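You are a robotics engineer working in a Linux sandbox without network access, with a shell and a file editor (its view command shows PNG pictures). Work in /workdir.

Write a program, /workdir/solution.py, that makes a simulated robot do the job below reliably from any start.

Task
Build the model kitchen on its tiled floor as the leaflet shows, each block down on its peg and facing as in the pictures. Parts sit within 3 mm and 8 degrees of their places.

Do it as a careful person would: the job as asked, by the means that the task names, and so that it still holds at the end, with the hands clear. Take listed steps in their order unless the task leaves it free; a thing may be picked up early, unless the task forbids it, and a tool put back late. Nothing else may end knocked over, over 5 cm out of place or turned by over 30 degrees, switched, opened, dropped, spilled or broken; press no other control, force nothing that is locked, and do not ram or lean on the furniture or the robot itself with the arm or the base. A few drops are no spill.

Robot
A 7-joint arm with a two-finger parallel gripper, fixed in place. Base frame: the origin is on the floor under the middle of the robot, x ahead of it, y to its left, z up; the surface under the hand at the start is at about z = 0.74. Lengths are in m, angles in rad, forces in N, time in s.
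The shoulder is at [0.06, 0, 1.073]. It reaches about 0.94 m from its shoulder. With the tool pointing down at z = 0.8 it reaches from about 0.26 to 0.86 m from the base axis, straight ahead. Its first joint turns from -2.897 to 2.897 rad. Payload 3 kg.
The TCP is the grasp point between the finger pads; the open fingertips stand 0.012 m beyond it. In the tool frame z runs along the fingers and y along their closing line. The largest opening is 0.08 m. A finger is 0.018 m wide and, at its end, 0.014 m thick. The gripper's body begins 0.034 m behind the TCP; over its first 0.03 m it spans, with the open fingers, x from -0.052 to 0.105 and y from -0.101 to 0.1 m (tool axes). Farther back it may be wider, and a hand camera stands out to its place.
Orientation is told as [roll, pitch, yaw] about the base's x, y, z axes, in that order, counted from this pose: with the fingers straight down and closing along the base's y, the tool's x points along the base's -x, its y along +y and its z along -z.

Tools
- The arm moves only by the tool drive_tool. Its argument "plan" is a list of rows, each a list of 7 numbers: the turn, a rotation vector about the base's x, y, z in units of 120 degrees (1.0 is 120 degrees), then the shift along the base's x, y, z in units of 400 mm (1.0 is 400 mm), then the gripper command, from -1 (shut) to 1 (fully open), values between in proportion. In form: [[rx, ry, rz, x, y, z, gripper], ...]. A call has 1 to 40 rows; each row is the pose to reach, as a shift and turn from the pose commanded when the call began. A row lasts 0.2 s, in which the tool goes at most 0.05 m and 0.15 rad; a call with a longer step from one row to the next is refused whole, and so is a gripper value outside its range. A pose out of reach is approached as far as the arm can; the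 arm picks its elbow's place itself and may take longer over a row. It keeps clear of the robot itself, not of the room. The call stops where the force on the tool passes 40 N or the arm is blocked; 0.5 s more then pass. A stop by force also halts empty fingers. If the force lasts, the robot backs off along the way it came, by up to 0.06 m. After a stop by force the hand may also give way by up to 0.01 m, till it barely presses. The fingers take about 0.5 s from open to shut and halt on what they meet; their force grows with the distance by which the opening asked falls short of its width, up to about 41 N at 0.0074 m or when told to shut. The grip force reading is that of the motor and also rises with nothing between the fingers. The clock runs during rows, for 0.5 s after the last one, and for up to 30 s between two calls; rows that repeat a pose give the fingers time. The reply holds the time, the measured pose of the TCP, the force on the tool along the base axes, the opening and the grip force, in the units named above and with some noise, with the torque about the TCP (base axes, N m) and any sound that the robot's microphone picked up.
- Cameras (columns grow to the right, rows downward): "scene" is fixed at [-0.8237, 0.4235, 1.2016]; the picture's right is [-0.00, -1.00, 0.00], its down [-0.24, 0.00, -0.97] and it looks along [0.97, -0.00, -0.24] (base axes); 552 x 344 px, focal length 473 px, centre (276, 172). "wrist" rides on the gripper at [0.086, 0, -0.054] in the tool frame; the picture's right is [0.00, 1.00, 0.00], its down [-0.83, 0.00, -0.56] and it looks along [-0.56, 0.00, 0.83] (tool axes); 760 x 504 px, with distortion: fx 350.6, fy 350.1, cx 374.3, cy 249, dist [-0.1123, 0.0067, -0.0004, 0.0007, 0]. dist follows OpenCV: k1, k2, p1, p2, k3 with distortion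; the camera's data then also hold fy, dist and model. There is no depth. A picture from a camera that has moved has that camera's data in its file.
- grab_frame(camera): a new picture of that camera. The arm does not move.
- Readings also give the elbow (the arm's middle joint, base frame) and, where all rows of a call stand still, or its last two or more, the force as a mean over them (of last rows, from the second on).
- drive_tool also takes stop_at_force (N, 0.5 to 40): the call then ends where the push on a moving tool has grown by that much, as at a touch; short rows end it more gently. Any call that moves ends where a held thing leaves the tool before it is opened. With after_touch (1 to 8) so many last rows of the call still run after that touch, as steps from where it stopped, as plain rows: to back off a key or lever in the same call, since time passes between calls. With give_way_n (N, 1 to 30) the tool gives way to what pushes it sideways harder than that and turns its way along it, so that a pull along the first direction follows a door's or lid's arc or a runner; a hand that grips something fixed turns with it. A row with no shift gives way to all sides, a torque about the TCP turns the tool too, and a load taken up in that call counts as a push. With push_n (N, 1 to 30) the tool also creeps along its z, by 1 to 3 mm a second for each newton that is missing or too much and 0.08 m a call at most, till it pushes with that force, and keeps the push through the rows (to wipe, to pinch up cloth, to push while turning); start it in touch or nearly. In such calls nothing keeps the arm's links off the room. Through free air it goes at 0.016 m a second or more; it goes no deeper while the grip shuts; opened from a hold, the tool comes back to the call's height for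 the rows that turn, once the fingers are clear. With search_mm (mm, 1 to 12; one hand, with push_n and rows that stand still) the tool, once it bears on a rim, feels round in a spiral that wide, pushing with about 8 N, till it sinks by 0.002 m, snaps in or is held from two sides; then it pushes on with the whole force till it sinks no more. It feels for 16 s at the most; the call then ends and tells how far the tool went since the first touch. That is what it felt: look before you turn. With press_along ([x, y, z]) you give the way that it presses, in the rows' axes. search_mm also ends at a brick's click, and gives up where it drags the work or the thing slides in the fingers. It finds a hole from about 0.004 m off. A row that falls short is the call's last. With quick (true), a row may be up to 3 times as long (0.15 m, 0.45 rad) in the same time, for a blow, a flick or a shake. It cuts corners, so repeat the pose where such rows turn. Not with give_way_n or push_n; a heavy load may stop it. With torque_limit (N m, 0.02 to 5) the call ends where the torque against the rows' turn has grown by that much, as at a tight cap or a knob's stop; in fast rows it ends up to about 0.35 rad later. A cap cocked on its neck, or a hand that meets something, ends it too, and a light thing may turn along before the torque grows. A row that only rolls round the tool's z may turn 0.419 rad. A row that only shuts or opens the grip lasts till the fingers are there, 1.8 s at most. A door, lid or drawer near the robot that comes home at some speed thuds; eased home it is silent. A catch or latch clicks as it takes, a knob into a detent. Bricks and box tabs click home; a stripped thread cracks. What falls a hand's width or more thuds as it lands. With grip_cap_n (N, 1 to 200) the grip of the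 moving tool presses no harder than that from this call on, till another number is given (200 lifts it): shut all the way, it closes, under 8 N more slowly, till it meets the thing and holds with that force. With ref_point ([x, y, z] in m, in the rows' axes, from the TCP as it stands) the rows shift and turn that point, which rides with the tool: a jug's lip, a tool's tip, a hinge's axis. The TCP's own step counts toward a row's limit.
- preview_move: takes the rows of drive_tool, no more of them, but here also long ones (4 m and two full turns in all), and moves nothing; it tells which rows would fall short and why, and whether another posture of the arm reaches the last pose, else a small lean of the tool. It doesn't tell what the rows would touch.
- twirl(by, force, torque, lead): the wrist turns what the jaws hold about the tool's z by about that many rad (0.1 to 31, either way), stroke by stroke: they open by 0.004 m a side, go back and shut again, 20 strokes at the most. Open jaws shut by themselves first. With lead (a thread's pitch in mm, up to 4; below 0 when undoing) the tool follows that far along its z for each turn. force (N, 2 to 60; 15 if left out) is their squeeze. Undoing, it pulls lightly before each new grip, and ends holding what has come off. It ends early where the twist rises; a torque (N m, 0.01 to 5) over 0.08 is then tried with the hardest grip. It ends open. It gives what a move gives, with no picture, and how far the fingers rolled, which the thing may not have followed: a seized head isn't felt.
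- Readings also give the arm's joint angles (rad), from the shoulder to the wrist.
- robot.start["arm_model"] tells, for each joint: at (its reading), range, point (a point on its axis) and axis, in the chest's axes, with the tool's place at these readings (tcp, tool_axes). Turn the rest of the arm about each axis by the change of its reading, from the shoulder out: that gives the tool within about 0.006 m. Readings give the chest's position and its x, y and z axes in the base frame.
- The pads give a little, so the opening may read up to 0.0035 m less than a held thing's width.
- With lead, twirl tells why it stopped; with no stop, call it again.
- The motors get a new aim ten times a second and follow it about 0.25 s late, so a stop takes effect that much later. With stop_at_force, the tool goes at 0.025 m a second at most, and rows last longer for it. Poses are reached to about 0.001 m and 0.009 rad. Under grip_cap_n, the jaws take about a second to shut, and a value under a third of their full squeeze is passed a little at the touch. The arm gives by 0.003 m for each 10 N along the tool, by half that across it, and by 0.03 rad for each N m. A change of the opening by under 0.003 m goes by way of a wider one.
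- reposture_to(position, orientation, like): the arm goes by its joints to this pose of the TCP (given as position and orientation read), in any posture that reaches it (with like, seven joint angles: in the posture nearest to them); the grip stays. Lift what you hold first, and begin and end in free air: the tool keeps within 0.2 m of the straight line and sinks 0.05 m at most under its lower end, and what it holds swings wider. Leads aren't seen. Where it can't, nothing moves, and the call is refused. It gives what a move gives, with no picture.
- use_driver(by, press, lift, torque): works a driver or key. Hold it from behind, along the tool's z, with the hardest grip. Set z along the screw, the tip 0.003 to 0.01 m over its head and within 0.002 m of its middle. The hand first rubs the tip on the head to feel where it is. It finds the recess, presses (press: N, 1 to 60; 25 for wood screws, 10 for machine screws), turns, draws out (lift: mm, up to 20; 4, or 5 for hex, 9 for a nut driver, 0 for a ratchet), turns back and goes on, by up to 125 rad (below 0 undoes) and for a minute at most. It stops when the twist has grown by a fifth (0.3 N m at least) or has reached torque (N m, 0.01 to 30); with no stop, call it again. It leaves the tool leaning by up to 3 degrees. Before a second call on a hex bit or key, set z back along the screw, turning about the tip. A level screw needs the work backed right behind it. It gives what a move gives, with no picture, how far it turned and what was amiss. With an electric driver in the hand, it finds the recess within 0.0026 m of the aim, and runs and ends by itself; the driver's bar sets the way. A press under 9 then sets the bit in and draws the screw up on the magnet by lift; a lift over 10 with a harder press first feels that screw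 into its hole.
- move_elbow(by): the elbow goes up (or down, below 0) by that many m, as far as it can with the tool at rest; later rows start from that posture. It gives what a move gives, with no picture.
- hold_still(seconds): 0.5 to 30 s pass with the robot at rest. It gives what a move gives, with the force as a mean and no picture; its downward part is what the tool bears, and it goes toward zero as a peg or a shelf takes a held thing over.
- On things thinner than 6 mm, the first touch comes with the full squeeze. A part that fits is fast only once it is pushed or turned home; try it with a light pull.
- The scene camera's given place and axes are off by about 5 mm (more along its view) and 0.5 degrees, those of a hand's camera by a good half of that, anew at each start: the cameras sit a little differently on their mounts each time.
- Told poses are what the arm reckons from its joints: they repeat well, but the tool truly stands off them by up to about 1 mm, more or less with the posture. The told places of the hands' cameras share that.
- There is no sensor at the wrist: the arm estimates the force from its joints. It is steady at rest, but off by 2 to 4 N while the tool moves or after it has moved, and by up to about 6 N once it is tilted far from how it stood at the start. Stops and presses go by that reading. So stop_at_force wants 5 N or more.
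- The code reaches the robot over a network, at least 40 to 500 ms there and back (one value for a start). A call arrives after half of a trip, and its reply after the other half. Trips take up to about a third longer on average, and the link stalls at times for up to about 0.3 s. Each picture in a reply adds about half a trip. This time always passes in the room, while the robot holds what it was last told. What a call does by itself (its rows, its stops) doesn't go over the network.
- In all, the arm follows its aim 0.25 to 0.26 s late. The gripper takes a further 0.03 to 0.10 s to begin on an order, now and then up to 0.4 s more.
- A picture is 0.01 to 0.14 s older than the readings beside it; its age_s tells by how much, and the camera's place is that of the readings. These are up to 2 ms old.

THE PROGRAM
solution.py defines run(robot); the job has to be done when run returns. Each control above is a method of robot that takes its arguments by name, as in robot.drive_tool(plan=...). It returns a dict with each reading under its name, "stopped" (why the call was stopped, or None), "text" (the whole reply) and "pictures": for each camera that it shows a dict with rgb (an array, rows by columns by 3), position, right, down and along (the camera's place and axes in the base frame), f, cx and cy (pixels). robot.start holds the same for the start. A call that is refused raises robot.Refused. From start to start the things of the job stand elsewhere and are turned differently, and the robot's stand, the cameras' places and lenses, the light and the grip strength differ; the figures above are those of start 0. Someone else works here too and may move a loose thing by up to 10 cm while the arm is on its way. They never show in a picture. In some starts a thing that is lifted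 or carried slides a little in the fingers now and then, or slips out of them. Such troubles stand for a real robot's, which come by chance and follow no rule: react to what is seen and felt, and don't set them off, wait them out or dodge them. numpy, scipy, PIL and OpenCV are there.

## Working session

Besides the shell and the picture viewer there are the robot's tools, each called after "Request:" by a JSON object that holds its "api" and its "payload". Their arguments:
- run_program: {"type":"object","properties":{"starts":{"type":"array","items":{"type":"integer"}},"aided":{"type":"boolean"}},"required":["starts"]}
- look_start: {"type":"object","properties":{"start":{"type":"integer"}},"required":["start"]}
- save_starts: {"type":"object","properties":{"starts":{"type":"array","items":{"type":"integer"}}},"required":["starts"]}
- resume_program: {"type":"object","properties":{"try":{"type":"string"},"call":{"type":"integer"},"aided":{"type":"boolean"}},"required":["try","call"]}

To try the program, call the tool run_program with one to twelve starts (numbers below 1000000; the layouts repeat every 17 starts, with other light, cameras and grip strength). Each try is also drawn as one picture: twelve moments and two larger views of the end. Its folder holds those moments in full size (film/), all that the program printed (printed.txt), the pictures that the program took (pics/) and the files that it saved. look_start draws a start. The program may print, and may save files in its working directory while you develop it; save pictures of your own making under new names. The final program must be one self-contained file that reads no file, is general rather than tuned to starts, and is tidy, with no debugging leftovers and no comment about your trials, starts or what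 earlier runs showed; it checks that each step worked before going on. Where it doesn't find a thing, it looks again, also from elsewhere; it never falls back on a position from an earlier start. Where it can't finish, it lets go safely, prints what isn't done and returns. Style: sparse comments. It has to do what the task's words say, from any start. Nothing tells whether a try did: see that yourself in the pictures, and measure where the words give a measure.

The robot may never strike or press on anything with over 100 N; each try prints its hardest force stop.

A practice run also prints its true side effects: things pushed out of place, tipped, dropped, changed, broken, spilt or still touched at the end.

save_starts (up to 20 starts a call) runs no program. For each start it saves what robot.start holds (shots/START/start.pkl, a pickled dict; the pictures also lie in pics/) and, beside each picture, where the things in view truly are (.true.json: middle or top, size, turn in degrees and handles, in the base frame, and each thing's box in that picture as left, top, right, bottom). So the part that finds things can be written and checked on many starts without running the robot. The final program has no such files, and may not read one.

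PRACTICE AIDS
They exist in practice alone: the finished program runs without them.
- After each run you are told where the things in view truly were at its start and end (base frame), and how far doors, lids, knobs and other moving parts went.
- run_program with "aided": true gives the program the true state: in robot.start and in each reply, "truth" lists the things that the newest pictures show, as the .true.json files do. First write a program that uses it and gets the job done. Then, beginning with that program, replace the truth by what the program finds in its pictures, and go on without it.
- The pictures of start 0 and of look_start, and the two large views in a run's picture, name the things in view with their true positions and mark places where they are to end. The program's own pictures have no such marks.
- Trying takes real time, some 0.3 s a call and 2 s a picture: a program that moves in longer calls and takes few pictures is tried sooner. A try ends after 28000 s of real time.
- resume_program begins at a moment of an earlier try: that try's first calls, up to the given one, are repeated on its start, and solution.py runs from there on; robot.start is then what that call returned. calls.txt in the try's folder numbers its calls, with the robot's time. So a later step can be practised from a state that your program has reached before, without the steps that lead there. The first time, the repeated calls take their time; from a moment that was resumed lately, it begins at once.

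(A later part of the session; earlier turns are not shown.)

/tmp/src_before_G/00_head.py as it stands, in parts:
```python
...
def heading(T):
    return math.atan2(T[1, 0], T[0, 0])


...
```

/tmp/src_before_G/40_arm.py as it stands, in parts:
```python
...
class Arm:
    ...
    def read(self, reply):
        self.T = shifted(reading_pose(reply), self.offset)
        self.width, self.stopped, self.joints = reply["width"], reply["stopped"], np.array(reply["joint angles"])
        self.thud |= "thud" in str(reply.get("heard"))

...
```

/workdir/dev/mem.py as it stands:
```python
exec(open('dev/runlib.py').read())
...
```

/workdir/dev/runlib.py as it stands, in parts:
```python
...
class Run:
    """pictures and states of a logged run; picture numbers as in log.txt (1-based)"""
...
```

```bash
cd /workdir && cat > /tmp/fl.py <<'EOF'
exec(open('dev/runlib.py').read())
R=Run('033_start76'); last=None
for n,st in R.states.items():
    if st['floor'] is not None and (last is None or np.abs(st['floor']-last).max()>1e-4): print(n,st['call'],np.round(st['floor'][:3,3],4),round(math.degrees(heading(st['floor'])),1)); last=st['floor']
EOF
python3 /tmp/fl.py; grep -n -B16 -A42 '!!' runs/033_start76/log.txt | grep -v -E "refit|orient|^[0-9]+-# <" | cut -c1-190
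```

```text
8 17 [0.4024 0.3025 0.7651] -45.0
41 126 [0.4102 0.2865 0.7651] -46.8
156-  99 t=259 cpu=104 n=29  [0.3344, 0.5486, 0.8301] w 0.0619 F [-0.7, 0.1, -1.8] q 0.6 0.6 0.5 2.0 -0.7 0.5 -1.5  
157-  100 t=263 cpu=104 n=16  [0.3456, 0.5568, 0.8307] w 0.0619 F [0.4, -0.7, -2.5] q 0.4 0.8 0.8 1.9 -0.7 0.8 -2.9  
158-  101 pic 34
161-  102 t=264 cpu=104 n=1  [0.3458, 0.5567, 0.8248] w 0.0619 F [0.5, 0.2, -2.1] q 0.4 0.8 0.8 1.9 -0.8 0.8 -2.9  
162-  103 t=268 cpu=104 n=13 {'stop_at_force': 8} [0.3461, 0.5567, 0.7747] w 0.0619 F [0.6, -1.0, -1.5] q 0.4 0.9 0.7 1.8 -0.8 0.7 -2.8  
163-  104 t=269 cpu=104 n=3 {'stop_at_force': 8} [0.3459, 0.5575, 0.7705] w 0.0619 F [0.3, -0.3, -0.5] q 0.4 0.9 0.7 1.8 -0.8 0.7 -2.8  
164-  105 t=270 cpu=104 n=1  [0.346, 0.5574, 0.7705] w 0.0398 F [0.8, 0.2, -0.7] q 0.4 0.9 0.7 1.8 -0.8 0.7 -2.8  
165-  106 t=272 cpu=104 n=4  [0.3462, 0.5574, 0.7958] w 0.0398 F [0.3, -0.4, -4.4] q 0.4 0.8 0.7 1.9 -0.8 0.8 -2.9  
166-  107 pic 35
167-# check_hold  =>  share 0.74 d [-1.3  0.2 -0.2] rot [0.  0.6 0. ]
168-# put (-36.5,62.0,16.5 y-0.0 t0.0) slot
169-  108 t=274 cpu=105 n=0 {'by': 0.3} [0.346, 0.5578, 0.7959] w 0.0398 F [-0.3, -0.7, -2.5] q 1.1 0.6 0.0 1.9 -0.0 0.6 -3.3  
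170-  109 t=280 cpu=105 n=26  [0.3752, 0.4706, 0.8088] w 0.0394 F [-0.4, 1.6, -1.1] q 1.5 0.6 -0.5 2.1 0.5 0.6 -1.1  
171-  110 t=286 cpu=105 n=25  [0.3955, 0.4022, 0.8125] w 0.0102 F [-13.0, 21.4, 22.3] q 1.9 0.7 -1.0 2.2 1.0 0.7 1.0  
172:# !! travel the low drawer slipped out of the fingers
173-  111 t=287 cpu=105 n=6 {'stop_at_force': 8} [0.3991, 0.3928, 0.8117] w 0.0 F [-0.4, -0.3, -1.1] q 1.9 0.7 -1.0 2.2 1.0 0.7 1.0 stopped in row 3: the held thing left the tool; the comman
174-  112 t=289 cpu=105 n=7 {'stop_at_force': 8} [0.3958, 0.4021, 0.8419] w 0.0 F [-0.5, -0.5, -2.7] q 1.9 0.6 -1.0 2.3 0.9 0.7 1.0  
175-# recover 
176-  113 t=291 cpu=105 n=3  [0.3954, 0.4017, 0.9334] w 0.0 F [-0.1, 1.0, -2.4] q 2.2 0.5 -1.3 2.3 0.7 0.8 1.2  
177-  114 t=292 cpu=105 n=0 {'by': 0.3} [0.3956, 0.4019, 0.9329] w 0.0 F [-0.2, -0.5, -2.3] q 1.7 0.2 -0.8 2.3 0.2 0.7 1.5  
178-  115 t=296 cpu=105 n=12  [0.3589, 0.4669, 0.9844] w 0.0799 F [0.7, -0.3, -3.1] q 1.6 0.3 -0.7 1.9 0.3 1.3 1.1  
179-  116 pic 36
180-  117 t=300 cpu=105 n=16  [0.3293, 0.3779, 0.9838] w 0.0799 F [0.5, 1.3, 0.0] q 1.6 -0.0 -0.6 2.3 -0.2 1.1 0.4  
181-  118 pic 37
182-  119 t=303 cpu=105 n=10  [0.3914, 0.3168, 0.9834] w 0.0799 F [-0.7, 1.4, -1.6] q 1.5 -0.1 -0.8 2.3 0.1 1.0 -0.2  
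183-  120 pic 38
184-  121 t=307 cpu=105 n=16  [0.4788, 0.3474, 0.9843] w 0.0799 F [0.4, 0.0, -1.2] q 1.4 0.3 -0.7 1.9 0.1 1.2 -1.3  
185-  122 pic 39
186-  123 t=312 cpu=106 n=20  [0.468, 0.4554, 0.949] w 0.0799 F [0.4, -0.4, -0.7] q 1.1 1.1 -0.6 0.8 0.5 2.2 -0.2  
187-  124 pic 40
188-# update  [-0.30144154 -0.21348085] [0.17855846 0.26651915] => None missing []
207-# inspect <low drawer (-62.5,88.9,18.2 y64.0 t11.0) riv3>
208-  125 t=331 cpu=118 n=25  [0.4112, 0.4013, 0.8497] w 0.0799 F [0.9, -0.5, -0.7] q 2.1 0.8 -1.1 2.3 0.8 0.6 0.8  
209-  126 pic 41
213-  127 t=333 cpu=118 n=0 {'by': 0.3} [0.4113, 0.4016, 0.8498] w 0.0799 F [0.9, -0.3, -1.8] q 1.4 0.4 -0.5 2.3 -0.4 0.4 1.7  
214-  128 t=340 cpu=118 n=32  [0.4829, 0.3718, 0.8603] w 0.0799 F [-1.1, 0.3, -1.9] q 0.3 0.5 0.4 2.0 0.2 0.9 -1.8  
```

```bash
cd /workdir && for s in 74 72; do echo "=== $s"; awk '/^# (take|inspect) <larder/{f=1} /^# take <island top/{f=0} f' runs/033_start$s/log.txt | grep -E "^# (take|put|!!|check_hold|lower|set_down|<larder|misfit <larder|route)|left the tool" | cut -c1-175 | head -75; done
```

```text
=== 74
# take <larder (-228.1,-53.7,58.7 y41.6 t0.3) riv0> grasp(w40 c1.00 at[-0.  0. 52.] z[ 0.  0. -1.] x[-1.  0. -0.])
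# check_hold  =>  share 0.82 d [-1.1  0.6 -0.3] rot [-0.2  0.6  0.1]
# put (-118.5,62.0,73.5 y0.0 t0.0) slot
# check_hold  =>  share 0.79 d [-1.3  0.6 -0.1] rot [-0.2  0.7  0.1]
# lower (-118.7,61.6,73.3 y-0.0 t0.2) => 0.0009 (-119.0,61.8,74.2 y-0.3 t0.4)
# misfit <larder (-118.5,62.0,73.5 y0.0 t0.0) riv0>  => (-117.8,62.2,73.8 y0.2 t0.4) 0.8161 0.0014 
# take <larder (-137.0,-170.0,58.9 y-42.1 t0.0) riv0> grasp(w40 c1.00 at[ 1.  0. 63.] z[ 0.26  0.   -0.97] x[1.  0.  0.3])
# check_hold  =>  share 0.91 d [-0.2  0.3  0.4] rot [ 0.1  0.6 -0.2]
# put (118.5,62.0,73.5 y0.0 t0.0) slot
  440 t=1119 cpu=164 n=20  [0.3762, 0.3677, 1.0748] w 0.0 F [-1.4, 2.5, 3.3] q 1.2 -0.2 -0.4 2.3 0.2 1.0 1.8 stopped in row 13: the held thing left the tool; the commanded pos
# !! travel the larder slipped out of the fingers
# <larder (-145.8,-180.4,4.9 y-149.8 t90.0) riv0>
# take <larder (-145.7,-180.7,4.9 y-149.6 t89.7) riv0> grasp(w40 c0.94 at[  0. -15.   9.] z[ 0.    0.87 -0.5 ] x[ 0.  -0.5 -0.9])
# check_hold  =>  share 0.83 d [-8.3  0.4 14.1] rot [0.  0.6 0. ]
# !! take the larder slid too far in the fingers
# take <larder (-144.2,-180.7,5.0 y-149.8 t90.0) riv0> grasp(w40 c0.94 at[  0. -15.   9.] z[ 0.    0.87 -0.5 ] x[ 0.  -0.5 -0.9])
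# check_hold  =>  share 0.82 d [ 0.1  0.4 -0. ] rot [0.  0.2 0. ]
# put (-151.1,-163.2,58.5 y-90.0 t0.0) None
  477 t=1206 cpu=170 n=27  [0.6541, 0.3371, 0.851] w 0.0 F [-0.2, 0.2, 1.1] q 0.3 0.9 0.2 1.2 0.2 1.4 -1.5 stopped in row 15: the held thing left the tool; the commanded pose 
# !! travel the larder slipped out of the fingers
# <larder (-129.8,-184.4,5.0 y-141.1 t90.0) riv0>
# take <larder (-129.8,-184.1,5.2 y-141.1 t90.0) riv0> grasp(w40 c0.94 at[  0. -15.   9.] z[ 0.    0.87 -0.5 ] x[ 0.  -0.5 -0.9])
# check_hold  =>  share 0.81 d [-0.3  0.3 -0.9] rot [ 0.2  0.2 -0.3]
# put (-151.1,-163.2,58.5 y-90.0 t0.0) None
# check_hold  =>  share 0.78 d [-0.4  0.3 -0.9] rot [ 0.2  0.3 -0.3]
# lower (-151.1,-163.2,58.5 y-90.0 t0.0) => 0.0010 (-151.8,-163.9,59.6 y-89.6 t0.4)
# take <larder (-150.8,-163.8,59.2 y-89.6 t0.7) riv0> grasp(w40 c1.00 at[ 0.  0. 52.] z[ 0.  0. -1.] x[1. 0. 0.])
# check_hold  =>  share 0.88 d [-0.1  0.1 -0. ] rot [ 0.3  0.1 -0.2]
# put (118.5,62.0,73.5 y0.0 t0.0) slot
# check_hold  =>  share 0.68 d [-0.7  0.   0.2] rot [ 0.3  0.2 -0.4]
# lower (118.7,61.6,73.4 y-0.1 t0.2) => 0.0005 (118.4,62.1,73.9 y-0.2 t0.2)
# misfit <larder (118.5,62.0,73.5 y0.0 t0.0) riv0>  => (118.0,62.1,73.4 y0.2 t0.3) 0.6580 0.0010 
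# take <island unit (-371.1,43.3,11.0 y138.1 t0.4) riv0> grasp(w50 c1.00 at[ 0. -0.  9.] z[ 0.  0. -1.] x[ 0. -1. -0.])
# check_hold  =>  share 0.70 d [-0.6  0.4 -0.2] rot [-0.   0.7 -0.1]
# put (-81.5,-50.0,25.5 y0.0 t0.0) slot
# check_hold  =>  share 0.81 d [-0.6  0.4 -0.2] rot [-0.1  0.6 -0.2]
# lower (-82.1,-50.1,26.5 y-0.0 t0.0) => -0.0003 (-82.0,-49.7,26.2 y-0.3 t0.1)
# take <island unit (-377.7,-221.3,11.0 y162.2 t0.3) riv0> grasp(w50 c1.00 at[ 0. -1.  3.] z[ 0.    0.26 -0.97] x[ 0.  -1.  -0.3])
# check_hold  =>  share 0.88 d [-0.9  0.4  0.2] rot [-0.2 -0.1  0.1]
# put (68.2,-51.9,25.5 y0.0 t0.0) None
# check_hold  =>  share 0.84 d [-0.7  0.4  0.3] rot [-0.1  0.3 -0. ]
# lower (68.2,-51.9,25.5 y0.0 t0.0) => 0.0008 (68.5,-52.0,26.3 y0.0 t0.4)
# take <island unit (68.4,-52.1,25.5 y-0.2 t0.0) riv0> grasp(w14 c0.19 P at[ 0. -0. 38.] z[ 0.  0. -1.] x[ 0. -1. -0.])
# check_hold  =>  share 0.83 d [-0.5  0.3 -0. ] rot [ 0.1  0.5 -0. ]
# put (-30.5,-50.0,25.5 y0.0 t0.0) slot
# check_hold  =>  share 0.82 d [-0.4  0.3 -0.1] rot [0.1 0.4 0. ]
# lower (-30.9,-50.1,26.0 y-0.0 t0.2) => -0.0000 (-30.7,-49.7,26.0 y0.5 t0.1)
# take <island unit (-468.9,-114.0,7.2 y-86.8 t18.2) riv0> grasp(w50 c1.00 at[0. 1. 3.] z[ 0.   -0.26 -0.97] x[ 0.   1.  -0.3])
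# check_hold  =>  share 0.71 d [-0.7  0.3  0.8] rot [ 0.2  0.1 -0.1]
# put (-301.9,-34.1,10.5 y30.0 t0.0) None
# !! travel the arm did not get where it was sent
# set_down 
# check_hold  =>  share 0.38 d [13.6  0.3 21.8] rot [ 0.3  7.8 -0.1]
# put (-311.9,-34.1,10.5 y60.0 t0.0) None 0.0150
# check_hold  =>  share 0.53 d [13.7  0.3 21.9] rot [ 0.5  7.7 -0.2]
# lower (-311.9,-34.1,10.5 y60.0 t0.0) => 0.0079 (-312.9,-34.6,18.4 y60.0 t0.4)
# take <island unit (-309.2,-40.4,10.5 y55.7 t0.0) riv0> grasp(w46 c1.00 at[0. 0. 9.] z[ 0.  0. -1.] x[1. 0. 0.])
# check_hold  =>  share 0.69 d [-0.9  0.4  0.4] rot [-0.1 -0.5 -0.2]
# put (20.5,-50.0,25.5 y0.0 t0.0) slot
# check_hold  =>  share 0.71 d [-1.   0.5  0.4] rot [-0.2 -0.5 -0.3]
# lower (20.4,-50.4,25.8 y-0.1 t0.4) => 0.0001 (20.0,-50.9,25.9 y-0.1 t0.6)
=== 72
# take <island unit (375.1,90.9,11.0 y152.0 t0.1) riv0> grasp(w50 c1.00 at[ 0. -0.  3.] z[ 0.  0. -1.] x[ 0. -1. -0.])
# check_hold  =>  share 0.60 d [-0.2  0.5  0.2] rot [ 0.1  0.2 -0.3]
# put (350.9,30.2,10.5 y150.0 t0.0) None
# check_hold  =>  share 0.64 d [-0.2  0.5  0.1] rot [ 0.2  0.4 -0.4]
# lower (350.9,30.2,10.5 y150.0 t0.0) => 0.0005 (350.7,31.4,11.0 y149.7 t0.2)
# take <island unit (317.7,230.9,0.5 y-78.5 t0.3) riv1> grasp(w50 c1.00 at[0. 3. 6.] z[ 0.    0.26 -0.97] x[0.  1.  0.3])
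# !! watch the scale is no longer where it was
# <larder (350.5,287.1,-4.9 y-165.6 t90.0) riv0>
# <larder (250.7,285.9,-0.5 y-5.5 t90.2) riv0>
# take <larder (250.7,286.6,-0.4 y-5.6 t90.2) riv0> grasp(w40 c1.00 at[  0.  -6. -61.] z[0. 1. 0.] x[ 0.  0. -1.])
# check_hold  =>  share 0.74 d [-0.8  0.5  0.2] rot [0.1 1.1 0.1]
# put (-259.1,50.4,5.0 y0.0 t90.0) None
# check_hold  =>  share 0.71 d [-0.9  0.5  0.6] rot [0.1 1.4 0.1]
# lower (-259.1,50.4,5.0 y0.0 t90.0) => 0.0005 (-259.7,50.2,5.3 y0.4 t90.2)
# take <larder (-259.4,49.5,5.0 y0.2 t90.0) riv0> grasp(w40 c1.00 at[ 0. -8. -2.] z[ 0.    0.87 -0.5 ] x[0.  0.5 0.9])
# check_hold  =>  share 0.86 d [0.8 0.3 0.7] rot [ 0.   0.5 -0.1]
# put (-229.1,60.4,58.5 y-90.0 t0.0) None
  548 t=1374 cpu=258 n=29  [0.2581, 0.5872, 0.8309] w 0.0 F [0.4, -0.6, 1.2] q 1.2 0.8 0.2 1.4 -0.3 1.4 -2.0 stopped in row 12: the held thing left the tool; the commanded pos
# !! travel the larder slipped out of the fingers
# <larder (350.5,287.1,-4.9 y-165.6 t90.0) riv0>
# <larder (-235.7,51.0,5.2 y-12.6 t90.0) riv0>
# take <larder (-235.6,51.3,5.4 y-12.5 t90.1) riv0> grasp(w40 c1.00 at[ 0. -8. -2.] z[ 0.    0.87 -0.5 ] x[0.  0.5 0.9])
# check_hold  =>  share 0.89 d [ 0.2  0.5 -0.7] rot [ 0.4  0.1 -0.2]
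# put (-229.1,60.4,58.5 y-90.0 t0.0) None
# check_hold  =>  share 0.95 d [ 0.1  0.5 -0.8] rot [ 0.4 -0.  -0.1]
# lower (-229.1,60.4,58.5 y-90.0 t0.0) => -0.0002 (-228.9,60.3,58.4 y-90.1 t0.2)
# take <larder (-228.1,60.4,58.0 y-89.8 t0.0) riv0> grasp(w40 c1.00 at[-0.  0. 52.] z[ 0.  0. -1.] x[-1.  0. -0.])
# check_hold  =>  share 0.88 d [ 0.   0.5 -0.5] rot [ 0.   0.4 -0.1]
# put (-118.5,62.0,73.5 y-0.0 t0.0) slot
# check_hold  =>  share 0.70 d [-0.3  0.4 -0.3] rot [0.1 0.6 0. ]
# lower (-118.6,62.3,74.0 y0.0 t0.2) => -0.0001 (-117.9,62.6,73.9 y0.2 t0.2)
# misfit <larder (-118.5,62.0,73.5 y-0.0 t0.0) riv0>  => (-116.8,62.4,73.0 y0.1 t0.1) 0.6669 0.0019 
# take <island unit (317.7,230.7,0.6 y-78.6 t0.0) riv1> grasp(w50 c1.00 at[0. 3. 6.] z[ 0.    0.26 -0.97] x[0.  1.  0.3])
# check_hold  =>  share 0.77 d [ 0.6  0.5 -0.6] rot [-0.1  0.4  0. ]
# put (-239.2,-79.6,10.5 y-180.0 t0.0) None
# check_hold  =>  share 0.72 d [ 0.5  0.5 -0.5] rot [-0.  -0.1 -0.1]
# lower (-239.2,-79.6,10.5 y-180.0 t0.0) => -0.0000 (-239.9,-78.7,10.5 y-179.6 t0.2)
# take <larder (350.5,287.1,-4.9 y-165.6 t90.0) riv0> grasp(w40 c0.93 at[ 15.   0. -51.] z[-0.87  0.    0.5 ] x[-0.5  0.  -0.9])
# check_hold  =>  share 0.83 d [0.1 0.4 0.4] rot [-0.   0.3  0.2]
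# put (540.8,-39.9,-5.0 y-79.7 t90.0) None
  632 t=1569 cpu=282 n=18  [0.7925, 0.0668, 0.8067] w 0.0 F [-0.6, -1.8, 1.4] q -0.0 0.9 0.1 1.4 0.6 0.9 -1.9 stopped in row 11: the held thing left the tool; the commanded po
# !! travel the larder slipped out of the fingers
# <larder (400.6,204.2,4.5 y95.4 t96.4) riv0>
# take <larder (400.8,204.5,4.8 y99.2 t96.6) riv0> grasp(w40 c0.83 at[ 17.   0. -17.] z[-0.87  0.    0.5 ] x[0.5 0.  0.9])
# check_hold  =>  share 0.72 d [-10.4   0.4  14.9] rot [-0.2 -5.9  0.4]
# !! take the larder slid too far in the fingers
# take <larder (401.5,204.6,4.8 y92.4 t97.0) riv0> grasp(w40 c0.83 at[ 17.   0. -17.] z[-0.87  0.    0.5 ] x[0.5 0.  0.9])
# check_hold  =>  share 0.80 d [-0.3  0.4  0.8] rot [ 0.   0.8 -0. ]
# put (540.8,-39.9,-5.0 y-79.7 t90.0) None
# check_hold  =>  share 0.86 d [-0.4  0.5  0.8] rot [0.  0.7 0. ]
# lower (540.8,-39.9,-5.0 y-79.7 t90.0) => -0.0002 (541.2,-38.7,-5.1 y130.5 t89.8)
# take <larder (541.8,-38.8,-4.9 y-18.4 t90.0) riv0> grasp(w40 c1.00 at[ 8.  0. 26.] z[-0.87  0.   -0.5 ] x[ 0.5  0.  -0.9])
# check_hold  =>  share 0.81 d [-1.1  0.3  1. ] rot [ 0.1 -0.  -0.1]
# put (118.5,62.0,73.5 y-0.0 t0.0) slot
  689 t=1699 cpu=299 n=32  [0.7291, -0.0009, 0.8482] w 0.0 F [0.8, 0.7, 1.8] q -0.0 0.8 -0.2 1.4 0.6 1.3 0.3 stopped in row 10: the held thing left the tool; the commanded pos
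# !! travel the larder slipped out of the fingers
# <larder (529.2,-42.8,-5.4 y64.4 t90.0) riv5>
# take <larder (529.2,-42.9,-4.5 y-118.0 t90.0) riv0> grasp(w40 c1.00 at[ 8.  0. 26.] z[-0.87  0.   -0.5 ] x[ 0.5  0.  -0.9])
# check_hold  =>  share 0.82 d [-0.7  0.5  0.9] rot [-0.1  0.1  0.3]
# put (118.5,62.0,73.5 y-0.0 t0.0) slot
# check_hold  =>  share 0.90 d [-0.7  0.5  0.8] rot [-0.1 -0.   0.3]
# lower (118.5,62.0,74.3 y-0.1 t0.1) => 0.0117 (124.0,63.1,85.9 y-0.1 t0.5)
# check_hold  =>  share 0.75 d [25.   0.4  6.2] rot [ 0.  -1.5 -0. ]
# lower (118.3,61.9,74.0 y-0.0 t0.2) => -0.0150 (117.6,62.1,59.0 y-0.1 t0.1)
# check_hold  =>  share 0.86 d [25.1  0.4  6. ] rot [ 0.  -1.5 -0. ]
# lower (118.5,62.1,74.0 y-0.0 t0.1) => -0.0153 (118.0,62.5,58.6 y-0.1 t0.3)
# check_hold  =>  share 0.87 d [25.   0.4  6.1] rot [ 0.  -1.5 -0. ]
# lower (118.1,62.0,73.8 y-0.1 t0.1) => -0.0146 (117.7,61.9,59.2 y-0.1 t0.4)
# !! put the larder did not go down
# set_down 
# check_hold  =>  share 0.87 d [25.   0.4  6.1] rot [ 0.  -1.5 -0. ]
# put (150.9,160.3,58.5 y-30.0 t0.0) None 0.0150
# check_hold  =>  share 0.86 d [25.   0.4  6.1] rot [ 0.1 -1.7 -0.1]
# lower (150.9,160.3,58.5 y-30.0 t0.0) => -0.0158 (150.1,160.4,42.7 y-29.8 t0.1)
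# take <larder (150.4,158.2,58.6 y-23.8 t0.0) riv0> grasp(w40 c1.00 at[ 4.  0. 51.] z[-0.5   0.   -0.87] x[ 0.9  0.  -0.5])
```

```bash
cd /workdir; wc -l src/*.py solution.py; cat dev/mem.py; cat dev/build.sh
```

```text
   172 src/00_head.py
    23 src/10_parts.py
   287 src/20_view.py
   119 src/25_bench.py
   152 src/28_kinds.py
   356 src/30_find.py
   104 src/35_chain.py
   188 src/40_arm.py
   322 src/45_plan.py
   278 src/50_scout.py
   253 src/60_job.py
  2357 solution.py
  4611 total
exec(open('dev/runlib.py').read())
import tracemalloc,resource,time
R=Run('033_start81'); print('base',rss()); tracemalloc.start()
def stage(n):
    c,p=tracemalloc.get_traced_memory(); print(f'{n}: now {c>>20} peak {p>>20} rss {rss()} maxrss {resource.getrusage(0).ru_maxrss>>10}'); tracemalloc.reset_peak()
V=[R.view(n) for n in range(6,20)]; b=R.bench; stage('views')
b.find_surroundings(V); stage('surround')
S=Search(b,V,*WHOLE_BENCH); stage('Search'); print(len(S.points))
S.leave_out([],False); stage('leave_out')
S.seeds(LARDER,(0,)); stage('seeds')
S.seeds(LARDER,(0,0.3,0.6,0.9)); stage('seeds tilted')
list(S.candidates(LOW,(0,),4)); stage('candidates')
del S; sc=R.scene(21); parts=[p for p in sc.parts if p.kind not in SMALL]
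sp=leftovers(b,V,parts,*WHOLE_BENCH,.012); stage('leftovers')
find_small(TAP,sp[0],b,V,parts); stage('find_small')
P=Planner(R.arm(21),sc); P.rescue(); stage('rescue'); P.towards(R.part(sc,'wide drawer'),sc.slots[0]); stage('towards')
#!/bin/bash
cd /workdir; cat src/*.py $1 > solution.py; python3 -m py_compile solution.py
```

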